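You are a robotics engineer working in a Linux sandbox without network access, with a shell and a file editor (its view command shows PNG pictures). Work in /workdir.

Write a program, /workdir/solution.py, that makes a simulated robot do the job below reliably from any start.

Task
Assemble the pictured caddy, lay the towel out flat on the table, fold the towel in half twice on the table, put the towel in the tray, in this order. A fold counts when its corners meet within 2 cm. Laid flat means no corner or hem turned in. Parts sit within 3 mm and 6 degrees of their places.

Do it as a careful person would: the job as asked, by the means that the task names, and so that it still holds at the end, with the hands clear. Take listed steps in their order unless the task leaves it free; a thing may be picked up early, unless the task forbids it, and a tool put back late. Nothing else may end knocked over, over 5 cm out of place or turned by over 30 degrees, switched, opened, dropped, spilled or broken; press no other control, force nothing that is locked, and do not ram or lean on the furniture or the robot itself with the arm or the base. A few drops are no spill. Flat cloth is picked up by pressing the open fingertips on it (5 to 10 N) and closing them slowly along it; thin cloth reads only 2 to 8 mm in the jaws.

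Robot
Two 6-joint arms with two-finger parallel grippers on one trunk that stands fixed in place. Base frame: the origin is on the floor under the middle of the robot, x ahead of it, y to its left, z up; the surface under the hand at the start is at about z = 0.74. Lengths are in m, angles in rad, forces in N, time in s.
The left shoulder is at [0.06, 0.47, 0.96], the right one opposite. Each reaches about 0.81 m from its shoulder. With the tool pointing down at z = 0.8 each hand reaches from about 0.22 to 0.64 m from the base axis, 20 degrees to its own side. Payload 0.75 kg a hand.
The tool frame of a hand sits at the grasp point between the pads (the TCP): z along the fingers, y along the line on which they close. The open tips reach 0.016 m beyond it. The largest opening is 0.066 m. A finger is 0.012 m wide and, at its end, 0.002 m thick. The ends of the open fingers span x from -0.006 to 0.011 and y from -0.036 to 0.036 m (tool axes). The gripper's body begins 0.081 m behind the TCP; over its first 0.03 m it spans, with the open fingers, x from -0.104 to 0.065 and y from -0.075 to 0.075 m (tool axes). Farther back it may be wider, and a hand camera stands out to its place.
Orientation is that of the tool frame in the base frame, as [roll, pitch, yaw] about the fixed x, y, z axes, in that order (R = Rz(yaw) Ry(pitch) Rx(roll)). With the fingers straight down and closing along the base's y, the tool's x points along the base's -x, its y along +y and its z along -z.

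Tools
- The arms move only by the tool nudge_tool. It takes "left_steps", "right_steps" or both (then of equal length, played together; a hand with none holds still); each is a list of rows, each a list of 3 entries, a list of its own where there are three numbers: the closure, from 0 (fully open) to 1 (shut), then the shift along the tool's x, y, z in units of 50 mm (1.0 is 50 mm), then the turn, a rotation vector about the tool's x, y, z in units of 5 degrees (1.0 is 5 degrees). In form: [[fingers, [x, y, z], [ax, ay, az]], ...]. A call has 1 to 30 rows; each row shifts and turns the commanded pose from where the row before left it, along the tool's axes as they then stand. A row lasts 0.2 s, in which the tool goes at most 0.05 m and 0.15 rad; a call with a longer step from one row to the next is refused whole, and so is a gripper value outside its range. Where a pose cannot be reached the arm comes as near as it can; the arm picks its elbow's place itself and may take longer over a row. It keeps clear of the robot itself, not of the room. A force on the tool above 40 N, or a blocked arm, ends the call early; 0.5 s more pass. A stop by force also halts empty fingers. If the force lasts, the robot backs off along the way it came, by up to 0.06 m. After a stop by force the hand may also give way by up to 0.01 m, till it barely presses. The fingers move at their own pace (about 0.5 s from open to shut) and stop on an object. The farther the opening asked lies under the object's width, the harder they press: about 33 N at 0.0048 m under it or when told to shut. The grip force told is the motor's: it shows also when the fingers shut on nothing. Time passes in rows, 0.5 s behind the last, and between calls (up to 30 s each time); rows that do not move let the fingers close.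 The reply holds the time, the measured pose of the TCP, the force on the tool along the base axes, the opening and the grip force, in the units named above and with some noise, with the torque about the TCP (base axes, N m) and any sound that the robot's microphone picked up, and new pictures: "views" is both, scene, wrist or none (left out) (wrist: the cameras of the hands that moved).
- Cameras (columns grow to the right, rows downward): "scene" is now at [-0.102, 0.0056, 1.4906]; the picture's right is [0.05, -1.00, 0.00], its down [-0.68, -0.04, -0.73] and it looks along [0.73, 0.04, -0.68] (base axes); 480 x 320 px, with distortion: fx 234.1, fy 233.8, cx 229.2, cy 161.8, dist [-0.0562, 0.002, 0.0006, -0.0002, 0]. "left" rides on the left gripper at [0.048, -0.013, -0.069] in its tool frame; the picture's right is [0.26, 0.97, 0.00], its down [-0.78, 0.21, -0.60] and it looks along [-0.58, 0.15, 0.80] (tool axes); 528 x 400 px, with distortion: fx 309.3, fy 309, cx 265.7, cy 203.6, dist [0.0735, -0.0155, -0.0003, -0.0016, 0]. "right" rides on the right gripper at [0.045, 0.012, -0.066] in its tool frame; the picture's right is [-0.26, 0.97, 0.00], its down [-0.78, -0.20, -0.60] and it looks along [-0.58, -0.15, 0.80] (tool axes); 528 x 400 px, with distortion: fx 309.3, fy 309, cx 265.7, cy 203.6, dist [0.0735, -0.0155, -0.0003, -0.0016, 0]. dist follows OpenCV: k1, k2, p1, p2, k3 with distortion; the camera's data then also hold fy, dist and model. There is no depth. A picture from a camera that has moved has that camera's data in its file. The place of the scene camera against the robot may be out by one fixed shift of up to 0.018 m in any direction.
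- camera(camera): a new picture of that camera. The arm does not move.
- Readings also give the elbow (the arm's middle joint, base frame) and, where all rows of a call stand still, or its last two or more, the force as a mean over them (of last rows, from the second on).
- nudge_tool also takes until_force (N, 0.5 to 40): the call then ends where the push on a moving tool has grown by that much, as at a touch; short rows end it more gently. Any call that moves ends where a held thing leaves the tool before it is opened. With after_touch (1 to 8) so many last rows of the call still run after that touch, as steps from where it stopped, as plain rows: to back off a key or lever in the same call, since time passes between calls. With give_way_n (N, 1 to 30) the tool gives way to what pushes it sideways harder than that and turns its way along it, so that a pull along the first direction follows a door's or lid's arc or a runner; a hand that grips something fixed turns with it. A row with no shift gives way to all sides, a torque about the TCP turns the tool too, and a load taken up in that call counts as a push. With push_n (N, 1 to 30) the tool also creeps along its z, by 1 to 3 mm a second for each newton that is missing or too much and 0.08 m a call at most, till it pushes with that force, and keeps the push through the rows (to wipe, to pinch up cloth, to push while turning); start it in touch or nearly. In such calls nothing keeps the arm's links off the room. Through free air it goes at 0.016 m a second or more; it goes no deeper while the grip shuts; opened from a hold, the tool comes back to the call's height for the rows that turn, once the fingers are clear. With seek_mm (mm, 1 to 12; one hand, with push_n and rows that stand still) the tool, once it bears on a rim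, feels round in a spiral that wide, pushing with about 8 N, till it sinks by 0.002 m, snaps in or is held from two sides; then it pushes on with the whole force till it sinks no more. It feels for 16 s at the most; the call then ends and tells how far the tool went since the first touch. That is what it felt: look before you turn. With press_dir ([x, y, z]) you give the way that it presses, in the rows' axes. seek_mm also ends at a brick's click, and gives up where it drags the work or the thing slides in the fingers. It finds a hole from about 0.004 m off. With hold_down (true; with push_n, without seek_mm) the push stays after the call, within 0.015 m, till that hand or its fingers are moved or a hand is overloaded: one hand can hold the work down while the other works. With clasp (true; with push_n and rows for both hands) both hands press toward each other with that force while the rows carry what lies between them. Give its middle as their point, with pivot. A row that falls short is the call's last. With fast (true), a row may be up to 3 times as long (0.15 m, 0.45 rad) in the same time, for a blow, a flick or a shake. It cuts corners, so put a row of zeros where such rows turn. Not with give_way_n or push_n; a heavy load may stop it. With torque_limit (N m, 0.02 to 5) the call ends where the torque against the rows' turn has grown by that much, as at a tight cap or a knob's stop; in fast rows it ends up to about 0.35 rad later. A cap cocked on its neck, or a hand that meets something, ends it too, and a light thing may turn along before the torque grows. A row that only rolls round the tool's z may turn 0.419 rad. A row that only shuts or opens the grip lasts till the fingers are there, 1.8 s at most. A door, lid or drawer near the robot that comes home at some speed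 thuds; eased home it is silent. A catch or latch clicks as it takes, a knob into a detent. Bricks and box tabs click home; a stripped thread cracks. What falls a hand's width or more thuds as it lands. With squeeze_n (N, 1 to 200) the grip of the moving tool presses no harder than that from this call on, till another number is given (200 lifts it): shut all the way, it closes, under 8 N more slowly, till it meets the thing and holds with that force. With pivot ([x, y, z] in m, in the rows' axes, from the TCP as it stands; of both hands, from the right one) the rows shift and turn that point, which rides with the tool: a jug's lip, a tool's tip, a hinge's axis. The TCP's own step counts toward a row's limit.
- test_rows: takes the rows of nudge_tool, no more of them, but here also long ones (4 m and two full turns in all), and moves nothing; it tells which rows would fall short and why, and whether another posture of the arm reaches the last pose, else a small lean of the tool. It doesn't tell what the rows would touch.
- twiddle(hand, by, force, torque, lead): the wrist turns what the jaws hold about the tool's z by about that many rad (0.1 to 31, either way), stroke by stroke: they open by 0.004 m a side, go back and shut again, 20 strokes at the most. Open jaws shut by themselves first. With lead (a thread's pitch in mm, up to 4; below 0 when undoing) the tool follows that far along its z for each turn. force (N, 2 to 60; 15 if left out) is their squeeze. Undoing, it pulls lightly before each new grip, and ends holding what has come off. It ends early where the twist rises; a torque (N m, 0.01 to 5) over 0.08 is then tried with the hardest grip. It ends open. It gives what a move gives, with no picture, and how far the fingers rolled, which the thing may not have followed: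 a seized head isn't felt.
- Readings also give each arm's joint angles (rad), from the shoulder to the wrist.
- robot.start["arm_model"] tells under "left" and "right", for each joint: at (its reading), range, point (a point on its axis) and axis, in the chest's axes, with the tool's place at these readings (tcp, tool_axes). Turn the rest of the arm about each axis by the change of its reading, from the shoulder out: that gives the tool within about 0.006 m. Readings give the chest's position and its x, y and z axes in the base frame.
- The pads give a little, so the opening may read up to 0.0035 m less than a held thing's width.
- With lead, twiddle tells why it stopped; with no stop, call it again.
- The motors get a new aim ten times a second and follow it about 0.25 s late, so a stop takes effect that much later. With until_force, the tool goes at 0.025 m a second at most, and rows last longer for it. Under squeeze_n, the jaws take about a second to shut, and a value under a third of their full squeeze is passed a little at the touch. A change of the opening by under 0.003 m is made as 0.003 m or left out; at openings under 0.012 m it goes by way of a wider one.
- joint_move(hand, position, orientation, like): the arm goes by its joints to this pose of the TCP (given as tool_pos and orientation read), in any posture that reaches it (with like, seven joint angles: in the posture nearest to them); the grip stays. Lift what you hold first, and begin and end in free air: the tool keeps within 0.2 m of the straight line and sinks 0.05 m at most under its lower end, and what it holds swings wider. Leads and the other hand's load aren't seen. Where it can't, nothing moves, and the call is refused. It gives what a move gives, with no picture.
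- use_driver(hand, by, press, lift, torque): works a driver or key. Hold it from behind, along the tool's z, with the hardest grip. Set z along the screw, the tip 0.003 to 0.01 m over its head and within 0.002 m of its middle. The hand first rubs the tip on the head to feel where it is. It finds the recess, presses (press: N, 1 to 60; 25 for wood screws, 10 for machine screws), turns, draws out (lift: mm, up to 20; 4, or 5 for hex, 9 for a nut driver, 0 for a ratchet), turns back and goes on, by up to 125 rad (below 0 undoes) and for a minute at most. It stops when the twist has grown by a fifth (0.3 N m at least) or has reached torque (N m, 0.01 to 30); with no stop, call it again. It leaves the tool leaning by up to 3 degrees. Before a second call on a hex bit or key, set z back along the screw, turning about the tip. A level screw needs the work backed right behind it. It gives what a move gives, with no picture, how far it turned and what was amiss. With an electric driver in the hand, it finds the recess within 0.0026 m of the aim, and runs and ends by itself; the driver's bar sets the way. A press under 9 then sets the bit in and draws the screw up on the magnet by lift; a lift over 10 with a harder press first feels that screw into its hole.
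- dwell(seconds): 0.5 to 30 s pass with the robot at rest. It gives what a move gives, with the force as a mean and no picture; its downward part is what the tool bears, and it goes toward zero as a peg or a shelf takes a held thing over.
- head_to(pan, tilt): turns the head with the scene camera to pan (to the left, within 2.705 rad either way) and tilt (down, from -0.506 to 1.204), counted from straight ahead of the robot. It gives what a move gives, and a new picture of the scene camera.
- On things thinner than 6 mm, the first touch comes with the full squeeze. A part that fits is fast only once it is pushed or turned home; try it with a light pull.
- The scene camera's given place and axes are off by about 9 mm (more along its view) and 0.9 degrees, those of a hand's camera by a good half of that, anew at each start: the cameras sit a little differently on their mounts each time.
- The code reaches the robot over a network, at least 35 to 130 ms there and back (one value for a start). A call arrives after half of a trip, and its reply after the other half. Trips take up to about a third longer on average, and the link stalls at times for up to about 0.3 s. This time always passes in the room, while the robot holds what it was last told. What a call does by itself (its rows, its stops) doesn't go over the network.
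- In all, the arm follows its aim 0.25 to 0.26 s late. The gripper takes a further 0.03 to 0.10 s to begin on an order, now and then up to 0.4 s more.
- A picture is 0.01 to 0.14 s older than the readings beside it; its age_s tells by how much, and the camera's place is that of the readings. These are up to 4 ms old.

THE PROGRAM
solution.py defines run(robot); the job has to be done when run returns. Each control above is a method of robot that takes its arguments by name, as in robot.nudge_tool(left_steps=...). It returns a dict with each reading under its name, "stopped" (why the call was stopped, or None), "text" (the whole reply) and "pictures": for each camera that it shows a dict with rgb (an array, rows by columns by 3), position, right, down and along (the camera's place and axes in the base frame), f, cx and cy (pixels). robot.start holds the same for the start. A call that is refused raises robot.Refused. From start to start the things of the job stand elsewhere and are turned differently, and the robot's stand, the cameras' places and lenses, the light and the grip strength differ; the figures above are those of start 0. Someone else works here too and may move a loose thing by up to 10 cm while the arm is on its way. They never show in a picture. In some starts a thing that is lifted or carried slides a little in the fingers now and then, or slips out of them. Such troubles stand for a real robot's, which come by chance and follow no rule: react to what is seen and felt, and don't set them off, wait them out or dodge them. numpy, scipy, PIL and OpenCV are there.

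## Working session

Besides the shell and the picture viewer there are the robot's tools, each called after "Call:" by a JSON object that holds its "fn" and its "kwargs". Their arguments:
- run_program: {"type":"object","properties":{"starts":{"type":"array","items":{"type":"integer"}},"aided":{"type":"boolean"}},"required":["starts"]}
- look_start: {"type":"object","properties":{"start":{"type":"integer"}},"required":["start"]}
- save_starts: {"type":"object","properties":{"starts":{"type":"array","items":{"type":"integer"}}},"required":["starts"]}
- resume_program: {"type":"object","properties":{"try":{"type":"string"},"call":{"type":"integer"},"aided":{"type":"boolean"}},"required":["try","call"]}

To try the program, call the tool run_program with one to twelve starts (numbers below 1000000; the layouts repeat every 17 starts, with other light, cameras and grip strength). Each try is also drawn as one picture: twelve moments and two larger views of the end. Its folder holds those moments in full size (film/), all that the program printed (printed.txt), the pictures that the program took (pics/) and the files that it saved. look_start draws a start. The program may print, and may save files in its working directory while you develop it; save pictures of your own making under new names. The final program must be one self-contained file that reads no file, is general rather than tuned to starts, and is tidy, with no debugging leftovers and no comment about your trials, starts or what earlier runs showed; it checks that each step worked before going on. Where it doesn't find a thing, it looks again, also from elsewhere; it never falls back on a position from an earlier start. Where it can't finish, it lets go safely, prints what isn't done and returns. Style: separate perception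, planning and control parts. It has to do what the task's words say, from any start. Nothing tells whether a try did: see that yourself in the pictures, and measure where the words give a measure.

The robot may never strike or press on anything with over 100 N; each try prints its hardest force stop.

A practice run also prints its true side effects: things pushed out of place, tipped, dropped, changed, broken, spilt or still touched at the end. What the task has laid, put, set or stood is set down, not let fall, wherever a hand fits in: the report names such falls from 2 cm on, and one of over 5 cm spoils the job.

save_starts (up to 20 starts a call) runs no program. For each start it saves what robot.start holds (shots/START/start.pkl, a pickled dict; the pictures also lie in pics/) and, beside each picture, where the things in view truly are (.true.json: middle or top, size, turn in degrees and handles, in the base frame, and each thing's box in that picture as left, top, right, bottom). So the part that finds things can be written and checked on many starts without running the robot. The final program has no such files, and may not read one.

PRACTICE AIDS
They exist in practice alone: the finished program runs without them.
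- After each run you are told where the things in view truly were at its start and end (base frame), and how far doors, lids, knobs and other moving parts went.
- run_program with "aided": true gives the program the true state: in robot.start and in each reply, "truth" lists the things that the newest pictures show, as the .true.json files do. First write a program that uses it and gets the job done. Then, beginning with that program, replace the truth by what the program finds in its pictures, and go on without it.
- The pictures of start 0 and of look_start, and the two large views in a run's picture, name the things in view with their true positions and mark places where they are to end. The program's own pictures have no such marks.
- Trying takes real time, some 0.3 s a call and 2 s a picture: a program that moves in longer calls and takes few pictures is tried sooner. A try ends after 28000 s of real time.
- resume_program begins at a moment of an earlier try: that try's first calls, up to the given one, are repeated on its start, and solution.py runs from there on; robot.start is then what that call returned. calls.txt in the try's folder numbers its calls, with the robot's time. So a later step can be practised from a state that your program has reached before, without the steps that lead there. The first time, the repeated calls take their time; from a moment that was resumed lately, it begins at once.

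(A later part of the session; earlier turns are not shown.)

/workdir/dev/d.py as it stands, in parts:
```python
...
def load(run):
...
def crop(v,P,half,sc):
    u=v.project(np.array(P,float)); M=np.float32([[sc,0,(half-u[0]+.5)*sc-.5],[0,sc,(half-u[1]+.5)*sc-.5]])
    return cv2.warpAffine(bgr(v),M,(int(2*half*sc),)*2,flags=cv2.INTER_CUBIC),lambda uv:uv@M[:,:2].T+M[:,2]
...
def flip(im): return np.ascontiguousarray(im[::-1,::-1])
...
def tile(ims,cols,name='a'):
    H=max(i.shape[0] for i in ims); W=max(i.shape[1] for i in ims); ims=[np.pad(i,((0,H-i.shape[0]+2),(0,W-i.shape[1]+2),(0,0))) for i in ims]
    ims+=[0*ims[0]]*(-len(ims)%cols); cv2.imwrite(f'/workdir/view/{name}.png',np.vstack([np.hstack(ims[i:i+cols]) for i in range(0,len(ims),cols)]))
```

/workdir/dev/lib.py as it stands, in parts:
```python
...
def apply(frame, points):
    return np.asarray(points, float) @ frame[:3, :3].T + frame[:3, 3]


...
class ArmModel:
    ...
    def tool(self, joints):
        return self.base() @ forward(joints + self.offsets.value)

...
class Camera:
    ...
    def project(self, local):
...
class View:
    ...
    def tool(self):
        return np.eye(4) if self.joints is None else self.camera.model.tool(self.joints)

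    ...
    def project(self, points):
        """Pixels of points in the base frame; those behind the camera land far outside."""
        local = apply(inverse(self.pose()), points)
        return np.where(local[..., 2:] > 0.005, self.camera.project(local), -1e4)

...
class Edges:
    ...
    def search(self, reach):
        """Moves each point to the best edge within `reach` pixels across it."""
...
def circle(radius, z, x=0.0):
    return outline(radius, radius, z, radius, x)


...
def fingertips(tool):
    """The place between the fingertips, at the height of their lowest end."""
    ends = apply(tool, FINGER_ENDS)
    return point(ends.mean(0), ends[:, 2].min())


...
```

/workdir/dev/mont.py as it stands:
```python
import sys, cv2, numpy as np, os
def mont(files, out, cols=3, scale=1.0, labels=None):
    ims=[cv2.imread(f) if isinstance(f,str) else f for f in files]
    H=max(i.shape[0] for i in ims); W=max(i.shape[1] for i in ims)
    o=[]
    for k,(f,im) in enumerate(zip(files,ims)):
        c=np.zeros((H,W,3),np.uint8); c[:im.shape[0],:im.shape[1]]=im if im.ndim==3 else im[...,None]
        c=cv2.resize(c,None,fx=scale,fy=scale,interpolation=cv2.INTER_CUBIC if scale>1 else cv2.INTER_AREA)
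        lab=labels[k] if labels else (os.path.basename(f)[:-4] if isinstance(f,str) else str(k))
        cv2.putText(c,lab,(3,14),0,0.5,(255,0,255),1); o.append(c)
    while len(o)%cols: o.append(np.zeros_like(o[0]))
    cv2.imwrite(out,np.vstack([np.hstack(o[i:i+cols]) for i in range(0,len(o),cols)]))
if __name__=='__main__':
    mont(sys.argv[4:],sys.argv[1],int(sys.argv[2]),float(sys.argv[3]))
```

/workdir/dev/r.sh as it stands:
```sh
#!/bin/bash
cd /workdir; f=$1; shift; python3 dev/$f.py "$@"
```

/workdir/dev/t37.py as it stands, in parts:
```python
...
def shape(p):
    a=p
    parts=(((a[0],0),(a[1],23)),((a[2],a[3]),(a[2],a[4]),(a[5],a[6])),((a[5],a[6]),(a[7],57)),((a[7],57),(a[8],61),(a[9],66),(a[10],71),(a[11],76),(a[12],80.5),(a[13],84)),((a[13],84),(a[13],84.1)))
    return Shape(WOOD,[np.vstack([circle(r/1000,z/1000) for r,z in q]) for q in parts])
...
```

```bash
cd /workdir; for s in 1 2 4 6 10 16 26; do echo == $s; awk '/MOVE fling/{print; exit} {print}' runs/062_start$s/notes.txt | grep -vE 'began|hem |tips |left_out|stop' | uniq | cut -c1-140 | sed 's/, /,/g; s/ top .*//; s/survey //'; done
```

```text
== 1
# 6 t 7 [[542,239,5],[424,239,1],[560,284,41],[677,394,1]] open 0.25
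  free [674,401] 83 0.6
  pinch # 19 l [38,-6] at [636,388] ax 120 lean 9 w 0.0027 c 3 [46,5,-8] []
  gentle True
trail # 24 t 61 [[579,162,1],[432,182,15],[632,191,51],[630,118,307]] open 0.17
  tail [134,166] dist 206 angle 134
# 30 t 78 [[432,240,1],[332,314,13],[472,276,1],[619,266,27]] open 0.28
  pinch # 38 l [30,-6] at [336,371] ax 138 lean 5 w 0.002 c 1 [-15,-41,0] []
  gentle False
trail # 43 t 112 [[700,163,142],[662,163,308],[463,139,12],[367,157,1]] open 0.2
  tail [79,66] dist 269 angle 174
  pinch # 52 r [30,-6] at [374,117] ax -166 lean 35 w 0.002 c 3 [-8,16,-10] []
  gentle False
diagonal # 55 t 138 [[438,391,12],[588,484,42],[413,86,3],[561,15,93]] open 0.37
  left peak on
  peak [443,395] 91
  pinch # 65 l [30,-6] at [452,386] ax 154 lean 5 w 0.0016 c 0 [-1,-3,12] []
  gentle False
  hang [429,435] [9.0,0.0,6.0]
MOVE turn 429
# 76 t 192 [[541,491,16],[412,444,1],[363,1,3],[504,49,2]] open 0.74
  pinch # 83 l [38,-6] at [383,442] ax -2 lean 3 w 0.0027 c 1 [15,5,-12] []
  pinch # 84 r [38,-6] at [369,31] ax 178 lean 7 w 0.0023 c 2 [13,-25,9] []
  hang [414,413] [-1.0,0.0,-2.0]
  before wipe # 89 t 220 [[622,544,-1],[384,481,1],[379,39,12],[673,85,21]] open 0.93
MOVE fling 414
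== 2
# 5 t 8 [[557,187,9],[469,136,2],[562,245,29],[565,443,1]] open 0.24
  free [463,145] 76 1.0
  pinch # 18 l [38,-6] at [460,170] ax 10 lean 3 w 0.0018 c 1 [21,-31,-13] []
  gentle True
trail # 23 t 60 [[545,109,38],[599,70,318],[433,133,3],[316,103,1]] open 0.25
  tail [72,124] dist 268 angle 101
  pinch # 33 r [38,-6] at [354,119] ax 129 lean 32 w 0.0015 c 3 [-25,-9,-8] []
  gentle True
diagonal # 36 t 94 [[333,284,1],[563,388,78],[451,140,1],[530,-78,92]] open 0.39
  peak [333,282] 94
  pinch # 46 l [38,-6] at [371,260] ax 34 lean 3 w 0.0027 c 0 [-25,17,10] []
  gentle True
  hang [400,406] [-5.0,0.0,-5.0]
MOVE turn 400
# 59 t 142 [[490,447,3],[272,444,2],[267,-26,1],[478,-9,2]] open 0.83
  pinch # 69 l [38,-6] at [284,409] ax -2 lean 7 w 0.0024 c 1 [-13,25,5] []
  pinch # 70 r [38,-6] at [278,2] ax 178 lean 3 w 0.0018 c 2 [-3,-34,6] []
  hang [396,396] [-0.0,1.0,-2.0]
  before wipe # 75 t 175 [[608,471,1],[294,436,6],[310,-14,18],[627,6,19]] open 0.97
MOVE fling 396
== 4
# 5 t 8 [[551,311,1],[408,309,1],[431,451,1],[634,516,1]] open 0.3
  free [628,515] 91 0.5
  pinch # 17 l [38,-6] at [595,522] ax 65 lean 3 w 0.0023 c 3 [35,-10,1] []
  gentle True
trail # 22 t 56 [[378,118,7],[405,94,1],[532,219,76],[602,188,336]] open 0.22
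  tail [112,34] dist 248 angle 166
  pinch # 29 r [38,-6] at [368,123] ax -180 lean 32 w 0.0022 c 0 [1,-2,0] [[18,-33,-10]]
  gentle True
diagonal # 32 t 85 [[428,73,1],[528,-26,5],[385,353,1],[534,444,94]] open 0.3
  left peak on
  peak [433,70] 43
  pinch # 42 r [38,-6] at [461,116] ax 161 lean 40 w 0.002 c 0 [-10,-22,17] []
  gentle True
  hang [404,410] [-4.0,-2.0,-3.0]
MOVE turn 404
# 56 t 133 [[465,98,4],[316,87,1],[316,558,1],[498,472,23]] open 0.69
  pinch # 63 l [38,-6] at [326,528] ax 0 lean 3 w 0.0018 c 2 [2,22,-10] []
  pinch # 64 r [38,-6] at [328,114] ax -180 lean 23 w 0.0022 c 1 [1,-21,2] []
  hang [407,402] [1.0,-1.0,-2.0]
  before wipe # 69 t 162 [[606,67,1],[306,99,3],[301,531,1],[597,499,1]] open 0.92
MOVE fling 407
== 6
# 5 t 8 [[517,206,20],[404,171,1],[477,337,32],[620,391,1]] open 0.26
  free [620,394] 88 0.4
  pinch # 17 l [38,-6] at [582,410] ax 48 lean 3 w 0.0024 c 3 [25,-4,18] []
  gentle True
trail # 22 t 62 [[420,142,1],[325,-18,1],[513,101,82],[586,102,363]] open 0.24
  tail [85,1] dist 286 angle 105
  pinch # 30 r [38,-6] at [359,3] ax 137 lean 3 w 0.0018 c 1 [-14,-10,12] []
  gentle True
diagonal # 33 t 89 [[433,32,1],[518,-71,109],[400,317,1],[539,392,113]] open 0.36
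  left peak on
  peak [431,36] 100
  pinch # 44 r [38,-6] at [437,85] ax 155 lean 29 w 0.0024 c 0 [-11,-23,17] []
  gentle True
  hang [419,425] [3.0,-7.0,1.0]
MOVE turn 419
# 52 t 130 [[534,-4,19],[326,18,1],[363,475,1],[536,408,10]] open 0.65
  pinch # 59 l [38,-6] at [372,443] ax -7 lean 3 w 0.0021 c 2 [5,21,-13] []
  pinch # 60 r [38,-6] at [323,33] ax 173 lean 3 w 0.0024 c 1 [-3,-16,-3] []
  hang [414,414] [-1.0,-0.0,-5.0]
  before wipe # 65 t 168 [[612,-44,1],[312,-9,4],[300,428,1],[629,425,1]] open 0.96
MOVE fling 414
== 10
# 5 t 7 [[504,273,25],[394,239,1],[531,329,55],[548,431,4]] open 0.23
  free [484,506] 82 0.5
  pinch # 17 l [38,-6] at [513,476] ax 69 lean 3 w 0.0021 c 3 [52,-14,-10] []
  gentle True
trail # 22 t 58 [[412,45,7],[389,54,1],[589,125,97],[667,121,329]] open 0.22
  tail [99,28] dist 261 angle 104
  pinch # 29 r [38,-6] at [415,76] ax 141 lean 23 w 0.0024 c 0 [-15,-17,14] [[-35,-11,-5]]
  gentle True
diagonal # 32 t 84 [[568,-29,108],[357,17,1],[395,484,1],[592,384,95]] open 0.65
  hang [425,431] [2.0,0.0,1.0]
MOVE turn 425
# 42 t 109 [[569,24,2],[389,47,1],[420,518,1],[591,429,1]] open 0.55
  pinch # 49 l [38,-6] at [430,490] ax -4 lean 3 w 0.0024 c 2 [-7,21,-5] []
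  pinch # 50 r [38,-6] at [400,72] ax 176 lean 20 w 0.0018 c 1 [-5,-25,21] []
  hang [424,422] [3.0,-0.0,1.0]
  before wipe # 55 t 143 [[687,7,1],[366,24,34],[353,479,1],[686,478,1]] open 0.95
MOVE fling 424
== 16
# 5 t 8 [[519,145,1],[428,86,7],[497,243,44],[517,388,1]] open 0.24
  free [530,412] 81 0.6
  pinch # 17 l [38,-6] at [503,379] ax 120 lean 3 w 0.0017 c 3 [18,13,-9] []
  gentle True
trail # 22 t 56 [[407,-46,12],[389,-42,1],[583,52,87],[626,83,323]] open 0.23
  tail [97,19] dist 269 angle 133
  pinch # 29 r [38,-6] at [406,-3] ax -177 lean 4 w 0.0025 c 0 [-3,-39,8] [[-22,-35,-15]]
  gentle True
diagonal # 32 t 82 [[588,-115,81],[406,-86,1],[434,378,1],[602,344,78]] open 0.53
  hang [388,394] [-5.0,3.0,-5.0]
MOVE turn 388
# 45 t 108 [[562,-63,15],[400,-53,1],[404,421,1],[594,397,1]] open 0.57
  pinch # 54 l [38,-6] at [414,390] ax -1 lean 3 w 0.0018 c 2 [6,15,-14] []
  pinch # 55 r [38,-6] at [409,-25] ax 179 lean 3 w 0.002 c 1 [-2,-2,16] []
  hang [418,418] [1.0,-0.0,-2.0]
# 67 t 156 [[682,-88,3],[349,-63,2],[370,397,1],[698,383,1]] open 0.98
  sheet [464,328,475,331] yaw -2 flaw 8 blunt [6,6,4,4] ang [81,86,92,100] area 1.01
  EAR # 68 c 1 gap 6 true in 4 z 2 at [352,-71]
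  EAR # 69 c 0 gap 4 true in 4 z 3 at [685,-91]
  EAR # 70 c 3 gap 3 true in 5 z 1 at [701,386]
  EAR # 71 c 2 gap 3 true in 0 z 1 at [365,393]
# 73 t 177 [[682,-88,3],[349,-63,2],[370,397,1],[698,383,1]] open 0.98
FLAT # 73 t 177 {} 0.98
  sheet [464,330,476,332] yaw -2 flaw 7 blunt [7,6,4,4] ang [83,86,93,98] area 1.01
  pinch # 80 l [30,-6] at [376,378] ax -2 lean 5 w 0.002 c 2 [0,16,-2] []
  pinch # 81 r [30,-6] at [359,-52] ax 178 lean 5 w 0.0018 c 1 [-2,-7,17] []
  far # 84 [[495,393],[504,-70]] guess [[496,394],[495,-69]] true [[502,-73],[411,-63],[410,395],[491,391]]
  before wipe # 86 t 209 [[504,-73,5],[495,-67,33],[483,395,7],[493,393,1]] open 0.5
# 91 t 221 [[504,-74,1],[510,-67,4],[493,394,4],[490,395,1]] open 0.5
  sheet [483,166,472,158] yaw 1 flaw 15 blunt [7,2,7,8] ang [73,99,97,90] area 0.5
DONE fold_sheet # 91 t 221 {'10': [9,10],'32': [3,4]} 0.5
  closeup # 92 fold_sheet
  closeup # 93 fold_sheet
MOVE drag -100
# 105 t 272 [[315,1,1],[322,-3,5],[778,101,1],[776,107,1]] open 0.5
  sheet [170,476,166,456] yaw 9 flaw 10 blunt [1,5,5,10] ang [105,96,97,63] area 0.51
MOVE drag -10
# 116 t 300 [[319,17,1],[326,13,5],[792,41,1],[791,47,1]] open 0.5
  sheet [174,476,166,479] yaw 2 flaw 8 blunt [6,5,6,9] ang [98,97,94,66] area 0.51
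DONE turn_strip # 116 t 300 {'10': [8,9],'32': [6,6]} 0.5
  strip [[16,255],[25,82],[499,112],[494,278]]
  pinch # 126 l [32,-6] at [322,171] ax -178 lean 8 w 0.0022 c 0 [0,-137,5] []
  pinch # 127 r [32,-6] at [326,47] ax -178 lean 32 w 0.002 c 0 [-2,-15,8] [[-4,-22,22]]
  far # 132 [[582,170],[573,3]] guess [[565,186],[564,19]] true [[480,33],[479,25],[579,6],[578,12]]
  before wipe # 134 t 334 [[548,20,24],[546,9,36],[582,6,1],[581,11,1]] open 0.27
# 140 t 347 [[568,7,8],[573,0,5],[582,5,1],[581,11,1]] open 0.27
  sheet [172,239,173,242] yaw -1 flaw 7 blunt [6,5,6,6] ang [85,89,96,78] area 0.26
DONE fold_strip # 140 t 347 {'10': [9,9],'20': [14,16],'21': [10,11],'30': [14,15],'31': [14,14],'32': [6,6]} 0.27
  closeup # 141 fold_strip
MOVE drag -90
# 152 t 390 [[379,-25,7],[373,-31,5],[379,-39,1],[386,-37,1]] open 0.26
  sheet [240,178,238,171] yaw 6 flaw 8 blunt [4,5,6,7] ang [93,91,87,77] area 0.26
MOVE drag -89
# 163 t 422 [[325,245,7],[318,249,5],[311,240,1],[315,235,1]] open 0.26
  sheet [171,240,170,244] yaw 23 flaw 5 blunt [5,7,5,4] ang [98,95,91,88] area 0.27
MOVE drag -9
# 175 t 453 [[322,270,7],[315,275,5],[308,268,1],[310,262,1]] open 0.26
  sheet [171,243,169,245] yaw 14 flaw 5 blunt [6,5,6,6] ang [97,91,90,80] area 0.27
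DONE turn_packet # 175 t 453 {'10': [8,8],'20': [14,16],'21': [10,11],'30': [15,16],'31': [14,14],'32': [6,6]} 0.26
  packet [[308,277],[351,111],[587,168],[547,333]] 0.24
TRAY MOVED [ 0.4481 -0.0231  0.74  ] [ 0.4969 -0.2698  0.74  ]
# 182 t 475 [[322,270,7],[315,275,5],[308,268,1],[310,262,1]] open 0.26
  tray at # 182 [448,-23,740] 0.24 goal [448,-23,740] 0.24 true ([448,-25,754],-75.0)
# 183 t 475 [[322,270,7],[315,275,5],[308,268,1],[310,262,1]] open 0.26
  sheet [171,243,170,245] yaw 14 flaw 6 blunt [6,6,5,6] ang [97,88,95,81] area 0.27
  pinch # 192 l [40,-6] at [554,172] ax 102 lean 13 w 0.0027 c 0 [-230,71,-8] []
  pinch # 193 r [40,-6] at [366,131] ax 120 lean 35 w 0.0027 c 0 [-46,119,-2] []
  before wipe # 197 t 503 [[324,29,11],[321,48,10],[314,46,6],[319,47,5]] open 0.24
tray # 203 t 516 [[329,4,10],[331,39,12],[319,46,6],[324,48,5]] open 0.27
TRAY # 203 t 516 {'10': [35,35],'20': [43,43],'21': [14,15],'30': [44,45],'31': [11,13],'32': [5,5]} 0.27
  local [[-109,55,10],[-98,89,12],[-108,99,6],[-103,99,5]]
# 204 t 516 [[329,4,10],[331,39,12],[319,46,6],[324,48,5]] open 0.27
TRAY MOVED [ 0.4972 -0.2612  0.74  ] [ 0.4481 -0.0231  0.74  ]
# 211 t 538 [[393,-192,10],[407,-161,11],[399,-150,6],[404,-151,5]] open 0.27
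  tray at # 211 [497,-261,740] -0.09 goal [497,-270,740] -0.12 true ([495,-261,754],-95.0)
# 212 t 538 [[393,-192,10],[407,-161,11],[399,-150,6],[404,-151,5]] open 0.27
END # 212 t 538 {'10': [34,34],'20': [42,43],'21': [14,14],'30': [42,43],'31': [10,12],'32': [5,5]} 0.27
  closeup # 213 tray
# 215 t 549 [[393,-192,10],[407,-161,11],[399,-150,6],[404,-151,5]] open 0.27
  pinch # 222 r [40,18] at [410,-308] ax 90 lean 0 w 0.0041 c 0 [-32,96,-10] []
MOVE fetch
# 228 t 584 [[290,69,-17],[320,28,1],[348,-59,1],[336,6,1]] open 0.19
  free [461,-107] 121 0.5
  pinch # 239 l [38,-6] at [440,-92] ax -1 lean 43 w 0.0025 c 2 [-95,24,-10] []
  gentle True
trail # 244 t 629 [[533,128,1],[590,77,1],[683,71,169],[640,81,172]] open 0.1
  tail [247,185] dist 105 angle 93
# 250 t 647 [[359,234,3],[394,194,1],[596,216,1],[570,197,6]] open 0.24
  pinch # 256 l [30,-6] at [367,229] ax -27 lean 5 w 0.0022 c 0 [-9,-13,11] [[15,-27,-13]]
  gentle False
trail # 261 t 674 [[625,54,369],[605,3,49],[308,37,1],[503,21,1]] open 0.23
  tail [15,111] dist 327 angle 77
  pinch # 268 r [30,-6] at [317,45] ax -154 lean 5 w 0.0 c 2 [-8,0,-10] []
  pinch # 276 r [38,-6] at [318,51] ax -156 lean 4 w 0.002 c 2 [-26,-8,-11] []
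  gentle False
diagonal # 279 t 717 [[576,348,103],[362,244,5],[545,-65,82],[496,14,4]] open 0.41
  peak [365,244] 100
  pinch # 288 l [30,-6] at [372,239] ax -19 lean 5 w 0.0014 c 1 [-3,-2,7] []
  gentle False
  hang [435,441] [-0.0,1.0,-2.0]
MOVE turn 435
# 299 t 759 [[350,360,11],[533,382,11],[513,-77,4],[435,-71,8]] open 0.71
  pinch # 305 l [38,-6] at [369,332] ax 6 lean 3 w 0.002 c 0 [-5,25,18] []
  pinch # 306 r [38,-6] at [413,-55] ax -174 lean 3 w 0.002 c 3 [14,-17,-3] []
  hang [410,416] [0.0,-1.0,-0.0]
MOVE turn 410
# 319 t 806 [[525,396,6],[332,392,6],[324,-73,1],[543,-48,2]] open 0.81
  pinch # 325 l [38,-6] at [343,364] ax -1 lean 3 w 0.002 c 1 [-5,20,17] []
  pinch # 326 r [38,-6] at [337,-40] ax 179 lean 3 w 0.0032 c 2 [-3,-35,0] []
  hang [388,381] [1.0,0.0,0.0]
  before wipe # 331 t 837 [[682,407,1],[357,379,21],[375,-39,1],[650,-45,22]] open 0.93
MOVE fling 388
== 26
# 5 t 7 [[483,227,1],[348,273,4],[390,324,22],[620,429,1]] open 0.27
  free [614,432] 87 0.5
  pinch # 19 l [38,-6] at [580,435] ax 70 lean 3 w 0.0024 c 3 [29,-8,-4] []
  gentle True
trail # 24 t 62 [[447,105,5],[299,72,1],[493,200,62],[600,161,331]] open 0.24
  tail [33,90] dist 308 angle 133
  pinch # 31 r [38,-6] at [296,119] ax -169 lean 20 w 0.0016 c 1 [9,-33,20] []
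  gentle True
diagonal # 34 t 88 [[378,130,1],[539,-7,95],[375,383,1],[536,451,83]] open 0.35
  left peak on
  peak [375,385] 93
  pinch # 43 l [38,-6] at [405,355] ax 25 lean 3 w 0.0027 c 2 [-15,22,19] []
  gentle True
  hang [403,409] [-3.0,-1.0,-1.0]
MOVE turn 403
# 57 t 137 [[343,24,1],[528,74,2],[466,510,3],[301,481,24]] open 0.72
  pinch # 63 l [38,-6] at [314,442] ax 5 lean 3 w 0.0022 c 3 [10,30,26] []
  pinch # 64 r [38,-6] at [352,55] ax -175 lean 9 w 0.0022 c 0 [-8,-30,3] []
  hang [381,372] [-2.0,-1.0,-3.0]
  before wipe # 69 t 164 [[297,62,8],[626,62,11],[627,531,3],[309,499,31]] open 0.97
MOVE fling 381
```

```bash
cd /workdir; for s in 0 10; do echo == $s; awk '/FLAT/{p=1} p{print} /does not lie/{exit}' runs/062_start$s/notes.txt | grep -vE 'began|hem |tips |closeup' | uniq | cut -c1-150 | sed 's/, /,/g; s/ top .*//; s/survey //'; done
```

```text
== 0
FLAT # 181 t 465 {} 0.99
  sheet [477,328,475,334] yaw -1 flaw 11 blunt [4,5,5,6] ang [102,90,99,101] area 1.02
  pinch # 190 l [30,-6] at [304,430] ax 0 lean 7 w 0.0016 c 3 [-2,8,20] []
  pinch # 191 r [30,-6] at [304,-11] ax 180 lean 5 w 0.0019 c 0 [-1,-9,3] []
  far # 194 [[439,453],[450,-21]] guess [[442,446],[441,-28]] true [[357,-22],[450,-17],[435,451],[356,441]]
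  before wipe # 196 t 496 [[440,-15,13],[454,-19,1],[436,451,1],[428,448,27]] open 0.51
# 201 t 508 [[455,-17,3],[453,-19,1],[436,451,1],[442,451,5]] open 0.51
  sheet [484,168,475,171] yaw 2 flaw 10 blunt [7,4,4,5] ang [84,92,102,94] area 0.52
DONE fold_sheet # 201 t 508 {'10': [3,3],'32': [6,7]} 0.51
MOVE drag -100
# 216 t 561 [[290,69,3],[290,69,1],[758,63,1],[757,56,2]] open 0.49
  sheet [168,466,171,447] yaw 1 flaw 20 blunt [4,6,6,7] ang [94,91,92,77] area 0.49
DONE turn_strip # 216 t 561 {'10': [0,2],'32': [7,7]} 0.49
  strip [[55,259],[48,92],[514,80],[502,250]]
  pinch # 227 l [32,-6] at [302,219] ax 178 lean 6 w 0.0027 c 0 [-19,-129,21] []
  pinch # 228 r [32,-6] at [300,132] ax 178 lean 32 w 0.0019 c 0 [-15,-42,22] []
  left_out # 229 False
  left_out # 230 True
  before wipe # 231 t 585 [[295,88,37],[284,76,1],[752,60,1],[749,54,1]] open 0.48
  pinch # 244 r [32,-6] at [289,100] ax 173 lean 32 w 0.0018 c 0 [-4,-14,16] [[-12,-26,-10]]
  before wipe # 245 t 607 [[297,80,27],[289,68,1],[748,58,1],[743,51,1]] open 0.49
  pinch # 256 r [32,-6] at [288,111] ax 173 lean 32 w 0.0019 c 0 [-14,-38,4] [[-16,-35,-13]]
  left_out # 257 True
  before wipe # 258 t 624 [[290,68,19],[288,71,1],[745,57,1],[739,49,1]] open 0.48
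RETRY # 261 a side of the towel could not be pinched up <- _advance fold_strip fold take_near_side take_side
# 268 t 642 [[271,75,3],[286,70,1],[745,57,1],[739,49,1]] open 0.5
  sheet [163,470,172,462] yaw -5 flaw 8 blunt [3,6,5,9] ang [101,84,96,72] area 0.5
DONE fold_strip # 268 t 642 {'10': [16,16],'32': [10,10]} 0.5
RETRY # 271 a move ended early: it fell short <- _advance fold_strip fold take_near_side take_side pinch press_down bear play
# 280 t 668 [[268,77,2],[282,73,1],[745,57,1],[739,49,1]] open 0.5
  sheet [162,474,172,463] yaw -7 flaw 8 blunt [1,5,6,9] ang [107,87,93,74] area 0.51
DONE fold_strip # 280 t 668 {'10': [15,15],'32': [10,10]} 0.5
  pinch # 291 l [32,-6] at [293,215] ax 173 lean 6 w 0.0018 c 1 [-29,-134,-12] []
  pinch # 292 r [32,-6] at [285,132] ax 173 lean 32 w 0.0019 c 1 [-25,-45,-12] [[-24,-46,11]]
  left_out # 293 False
  before wipe # 294 t 692 [[274,80,25],[273,80,1],[739,57,1],[732,49,1]] open 0.48
  stop # 298 stopped in row 3 (left hand): the force on the tool passed its limit a
RETRY # 298 a move ended early: stopped in row 3 (left hand): the force on the tool passed its limit at 41 N (the readings are from after the stop) (h
# 307 t 715 [[260,86,3],[271,72,1],[739,57,1],[732,49,1]] open 0.5
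  sheet [164,483,170,471] yaw -5 flaw 22 blunt [5,8,5,10] ang [90,94,98,70] area 0.51
DONE fold_strip # 307 t 715 {'10': [18,18],'32': [11,11]} 0.5
RETRY # 307 the towel does not lie as it should <- put_towel_away fold_twice _advance
== 10
FLAT # 67 t 176 {} 0.98
  sheet [468,339,471,334] yaw 0 flaw 7 blunt [5,5,5,4] ang [90,91,95,99] area 1.01
  pinch # 73 l [30,-6] at [359,468] ax 0 lean 5 w 0.0018 c 2 [-2,13,6] []
  pinch # 74 r [30,-6] at [358,31] ax 180 lean 5 w 0.0003 c 1 [0,-8,7] []
  pinch # 82 r [38,-6] at [361,25] ax -180 lean 4 w 0.0018 c 1 [0,7,24] []
  far # 85 [[494,473],[491,-3]] guess [[498,484],[496,8]] true [[490,0],[411,22],[412,479],[492,466]]
  before wipe # 87 t 224 [[505,-1,1],[476,4,27],[484,468,16],[492,464,1]] open 0.5
# 93 t 237 [[502,-3,1],[506,1,12],[496,464,11],[492,464,1]] open 0.5
  sheet [480,156,474,161] yaw 1 flaw 17 blunt [6,5,7,5] ang [82,96,82,87] area 0.5
DONE fold_sheet # 93 t 237 {'10': [6,12],'32': [4,11]} 0.5
MOVE drag -100
# 107 t 305 [[302,44,1],[305,42,13],[763,21,8],[770,40,1]] open 0.48
  sheet [161,464,176,473] yaw -2 flaw 10 blunt [5,4,4,7] ang [99,96,95,70] area 0.5
MOVE drag 2
# 118 t 333 [[327,43,1],[333,41,12],[775,18,8],[783,37,1]] open 0.48
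  sheet [161,451,176,480] yaw -3 flaw 16 blunt [6,5,6,7] ang [102,86,94,70] area 0.5
DONE turn_strip # 118 t 333 {'10': [6,13],'32': [21,22]} 0.48
  strip [[27,184],[34,23],[484,-3],[506,172]]
  pinch # 125 l [32,-6] at [332,194] ax -178 lean 6 w 0.0024 c 1 [3,-145,9] []
  pinch # 126 r [32,-6] at [335,68] ax -178 lean 32 w 0.0014 c 0 [1,-21,-2] [[-3,-18,22]]
  left_out # 127 False
  before wipe # 128 t 349 [[350,44,1],[346,47,25],[774,22,8],[782,40,1]] open 0.47
  pinch # 138 r [32,-6] at [330,74] ax 179 lean 32 w 0.0018 c 0 [-9,-22,-2] [[-7,-13,34]]
  before wipe # 139 t 365 [[335,46,1],[337,55,37],[772,22,8],[780,41,1]] open 0.47
  pinch # 149 r [32,-6] at [322,70] ax 158 lean 32 w 0.0018 c 0 [-8,-19,-5] [[-14,-18,16]]
  before wipe # 150 t 382 [[327,43,1],[321,44,22],[763,18,9],[775,40,1]] open 0.48
RETRY # 153 a side of the towel could not be pinched up <- _advance fold_strip fold take_near_side take_side
# 159 t 399 [[310,46,1],[301,44,10],[763,18,9],[775,40,1]] open 0.49
  sheet [165,470,177,461] yaw -3 flaw 10 blunt [5,4,3,9] ang [101,90,106,64] area 0.51
DONE fold_strip # 159 t 399 {'10': [9,13],'32': [25,26]} 0.49
MOVE slide right [13,22]
# 168 t 421 [[333,20,1],[325,15,11],[763,18,9],[775,40,1]] open 0.49
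  pinch # 178 l [32,-6] at [324,164] ax -174 lean 10 w 0.0021 c 1 [10,-135,23] []
  pinch # 179 r [32,-6] at [334,40] ax -174 lean 32 w 0.0018 c 0 [-8,-20,-3] [[-5,-10,33]]
  left_out # 180 False
  before wipe # 181 t 442 [[340,21,1],[342,31,37],[763,19,9],[774,40,1]] open 0.47
  pinch # 191 r [32,-6] at [319,41] ax -180 lean 32 w 0.0018 c 0 [-19,-13,-7] [[-2,-21,20]]
  before wipe # 192 t 459 [[316,26,4],[333,18,31],[764,20,9],[774,41,1]] open 0.48
  pinch # 202 r [32,-6] at [318,40] ax 179 lean 32 w 0.0018 c 0 [-13,-23,-8] [[-3,-18,22]]
  before wipe # 203 t 475 [[321,14,1],[331,19,31],[764,20,9],[775,42,1]] open 0.48
RETRY # 206 a side of the towel could not be pinched up <- _advance fold_strip fold take_near_side take_side
# 212 t 492 [[312,20,1],[302,16,11],[764,20,9],[775,42,1]] open 0.5
  sheet [171,464,175,459] yaw -2 flaw 9 blunt [5,3,5,10] ang [103,101,100,64] area 0.51
DONE fold_strip # 212 t 492 {'10': [11,15],'32': [25,26]} 0.5
RETRY # 213 a place on the towel is out of reach <- _advance fold_strip fold take_near_side take_side side_pinch edge_pinch pinch_pose
# 218 t 511 [[312,20,1],[302,16,11],[764,20,9],[775,42,1]] open 0.5
  sheet [171,466,176,456] yaw -1 flaw 14 blunt [4,3,3,9] ang [104,99,102,66] area 0.51
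DONE fold_strip # 218 t 511 {'10': [11,15],'32': [25,26]} 0.5
RETRY # 218 the towel does not lie as it should <- put_towel_away fold_twice _advance
```

```bash
cd /workdir; grep -hE -A4 'pinch # [0-9]+ [lr] \[32,' runs/062_*/notes.txt | grep -E '\[32,|left_out' | sed 's/, /,/g' | cut -c1-120 | head -70; cat dev/t80.py
```

```text
  pinch # 227 l [32,-6] at [302,219] ax 178 lean 6 w 0.0027 c 0 [-19,-129,21] []
  pinch # 228 r [32,-6] at [300,132] ax 178 lean 32 w 0.0019 c 0 [-15,-42,22] []
  left_out # 229 False
  left_out # 230 True
  pinch # 244 r [32,-6] at [289,100] ax 173 lean 32 w 0.0018 c 0 [-4,-14,16] [[-12,-26,-10]]
  pinch # 256 r [32,-6] at [288,111] ax 173 lean 32 w 0.0019 c 0 [-14,-38,4] [[-16,-35,-13]]
  left_out # 257 True
  pinch # 291 l [32,-6] at [293,215] ax 173 lean 6 w 0.0018 c 1 [-29,-134,-12] []
  pinch # 292 r [32,-6] at [285,132] ax 173 lean 32 w 0.0019 c 1 [-25,-45,-12] [[-24,-46,11]]
  left_out # 293 False
  pinch # 125 l [32,-6] at [332,194] ax -178 lean 6 w 0.0024 c 1 [3,-145,9] []
  pinch # 126 r [32,-6] at [335,68] ax -178 lean 32 w 0.0014 c 0 [1,-21,-2] [[-3,-18,22]]
  left_out # 127 False
  pinch # 138 r [32,-6] at [330,74] ax 179 lean 32 w 0.0018 c 0 [-9,-22,-2] [[-7,-13,34]]
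  pinch # 149 r [32,-6] at [322,70] ax 158 lean 32 w 0.0018 c 0 [-8,-19,-5] [[-14,-18,16]]
  pinch # 178 l [32,-6] at [324,164] ax -174 lean 10 w 0.0021 c 1 [10,-135,23] []
  pinch # 179 r [32,-6] at [334,40] ax -174 lean 32 w 0.0018 c 0 [-8,-20,-3] [[-5,-10,33]]
  left_out # 180 False
  pinch # 191 r [32,-6] at [319,41] ax -180 lean 32 w 0.0018 c 0 [-19,-13,-7] [[-2,-21,20]]
  pinch # 202 r [32,-6] at [318,40] ax 179 lean 32 w 0.0018 c 0 [-13,-23,-8] [[-3,-18,22]]
  pinch # 126 l [32,-6] at [322,171] ax -178 lean 8 w 0.0022 c 0 [0,-137,5] []
  pinch # 127 r [32,-6] at [326,47] ax -178 lean 32 w 0.002 c 0 [-2,-15,8] [[-4,-22,22]]
  left_out # 128 False
  left_out # 129 False
  pinch # 458 l [32,-6] at [331,186] ax 179 lean 6 w 0.0022 c 3 [-10,-148,12] []
  pinch # 459 r [32,-6] at [328,64] ax 179 lean 32 w 0.0018 c 3 [-1,-25,20] [[-20,-26,-2]]
  left_out # 460 False
  pinch # 280 l [32,-6] at [326,180] ax -178 lean 6 w 0.0041 c 2 [7,-134,15] []
  pinch # 281 r [32,-6] at [329,56] ax -178 lean 32 w 0.0024 c 3 [3,-17,-3] [[1,-14,17]]
  left_out # 282 False
  left_out # 283 False
  pinch # 124 l [32,-6] at [314,230] ax 178 lean 6 w 0.0027 c 1 [-16,-143,7] []
  pinch # 125 r [32,-6] at [310,104] ax 178 lean 32 w 0.0027 c 1 [-5,-20,10] [[1,-32,14]]
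  left_out # 126 False
  left_out # 127 False
  pinch # 405 l [32,-6] at [296,221] ax -175 lean 8 w 0.0027 c 2 [1,-152,-4] []
  pinch # 406 r [32,-6] at [307,92] ax -175 lean 32 w 0.0019 c 2 [-7,-21,-4] [[-9,-22,-13]]
  left_out # 407 False
  left_out # 408 True
  pinch # 419 r [32,-6] at [306,98] ax -176 lean 32 w 0.0019 c 3 [-14,-26,-3] [[-10,-33,9]]
  left_out # 420 True
  pinch # 431 r [32,-6] at [304,94] ax -177 lean 32 w 0.0019 c 3 [-9,-22,2] [[-5,-30,14]]
  left_out # 432 False
  pinch # 175 l [32,-6] at [314,246] ax 177 lean 6 w 0.0028 c 1 [-5,-149,8] []
  pinch # 176 r [32,-6] at [309,120] ax 177 lean 32 w 0.0024 c 1 [-1,-19,11] [[1,-23,7]]
  left_out # 177 False
  left_out # 178 False
  pinch # 277 l [32,-6] at [296,209] ax -176 lean 10 w 0.0037 c 2 [-4,-135,15] []
  pinch # 278 r [32,-6] at [307,84] ax -176 lean 32 w 0.002 c 2 [-2,-10,22] [[-2,-21,20]]
  left_out # 279 False
  left_out # 280 False
# t80.py RUNS pattern cols scale: the hand pictures named by 'closeup #' notes, with the true corners
from d import *
import re,glob
ims=[]; sc=float(sys.argv[4])
for run in [d.split('/')[-1] for r in sys.argv[1].split(',') for d in sorted(glob.glob(f'/workdir/runs/{r}' if '_' in r else f'/workdir/runs/{r}_*'))]:
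    ns=[int(m[1]) for l in open(f'/workdir/runs/{run}/notes.txt') if (m:=re.search(r'closeup # (\d+)',l)) and re.search(sys.argv[2],l)]
    if not ns: continue
    rig,V,T=load(run)
    for n in ns:
        v=[v for v in V['left']+V['right'] if v.call<=n]; v=max(v,key=lambda v:v.call)
        c=apply(rig.w.toMine,v.truth['towel']['own_corners']); uv=v.project(c)
        k=[i for i in range(4) if 0<uv[i,0]<528 and 0<uv[i,1]<400]; k=sorted(k,key=lambda i:length(c[i]-v.eye()))[:1] or [0]
        im,f=crop(v,c[k[0]],70,sc); im=flip(im)
        for i in range(4):
            u=im.shape[0]-1-f(uv[i]); cv2.circle(im,tuple(u.astype(int)),2,(255,0,0),-1); cv2.putText(im,f'{i}:{(c[i,2]-.74)*1000:.0f}',tuple((u+[4,-4]).astype(int)),0,.4,(255,0,0))
        cv2.putText(im,f'{run.split("start")[1]} #{n}',(2,11),0,.45,(0,0,0)); ims.append(im)
tile(ims,int(sys.argv[3]))
```

```bash
cd /workdir; cat > dev/t120.py <<'E'
# t120.py RUNS pattern cols scale [max]: hand picture after each pinch whose note matches
from d import *
import re,glob
ims=[]; sc=float(sys.argv[4])
for run in [d.split('/')[-1] for r in sys.argv[1].split(',') for d in sorted(glob.glob(f'/workdir/runs/{r}' if '_' in r else f'/workdir/runs/{r}_*'))]:
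    ns=[(int(m[1]),m[2],m[3]) for l in open(f'/workdir/runs/{run}/notes.txt') if (m:=re.search(r'pinch # (\d+) (.).* w (\S+)',l)) and re.search(sys.argv[2],l)]
    if not ns: continue
    rig,V,T=load(run)
    for n,side,w in ns[:int((sys.argv+[99])[5])]:
        v=max([v for v in V['left' if side=='l' else 'right'] if v.call<=n],key=lambda v:v.call)
        c=apply(rig.w.toMine,v.truth['towel']['own_corners']); uv=v.project(c)
        im,f=crop(v,fingertips(v.tool()),115,sc); im=flip(im)
        for i in range(4):
            u=im.shape[0]-1-f(uv[i])
            if abs(u).max()<2000: cv2.circle(im,tuple(u.astype(int)),2,(255,0,0),-1); cv2.putText(im,f'{i}:{(c[i,2]-.74)*1000:.0f}',tuple((u+[4,-4]).astype(int)),0,.4,(255,0,0))
        cv2.putText(im,f'{run.split("start")[1]} #{n} {side} {w}',(2,11),0,.45,(0,255,0)); ims.append(im)
tile(ims,int(sys.argv[3]))
E
sh dev/r.sh t120 062 'r \[32,' 6 1.3 3
```

```text
(no output)
```

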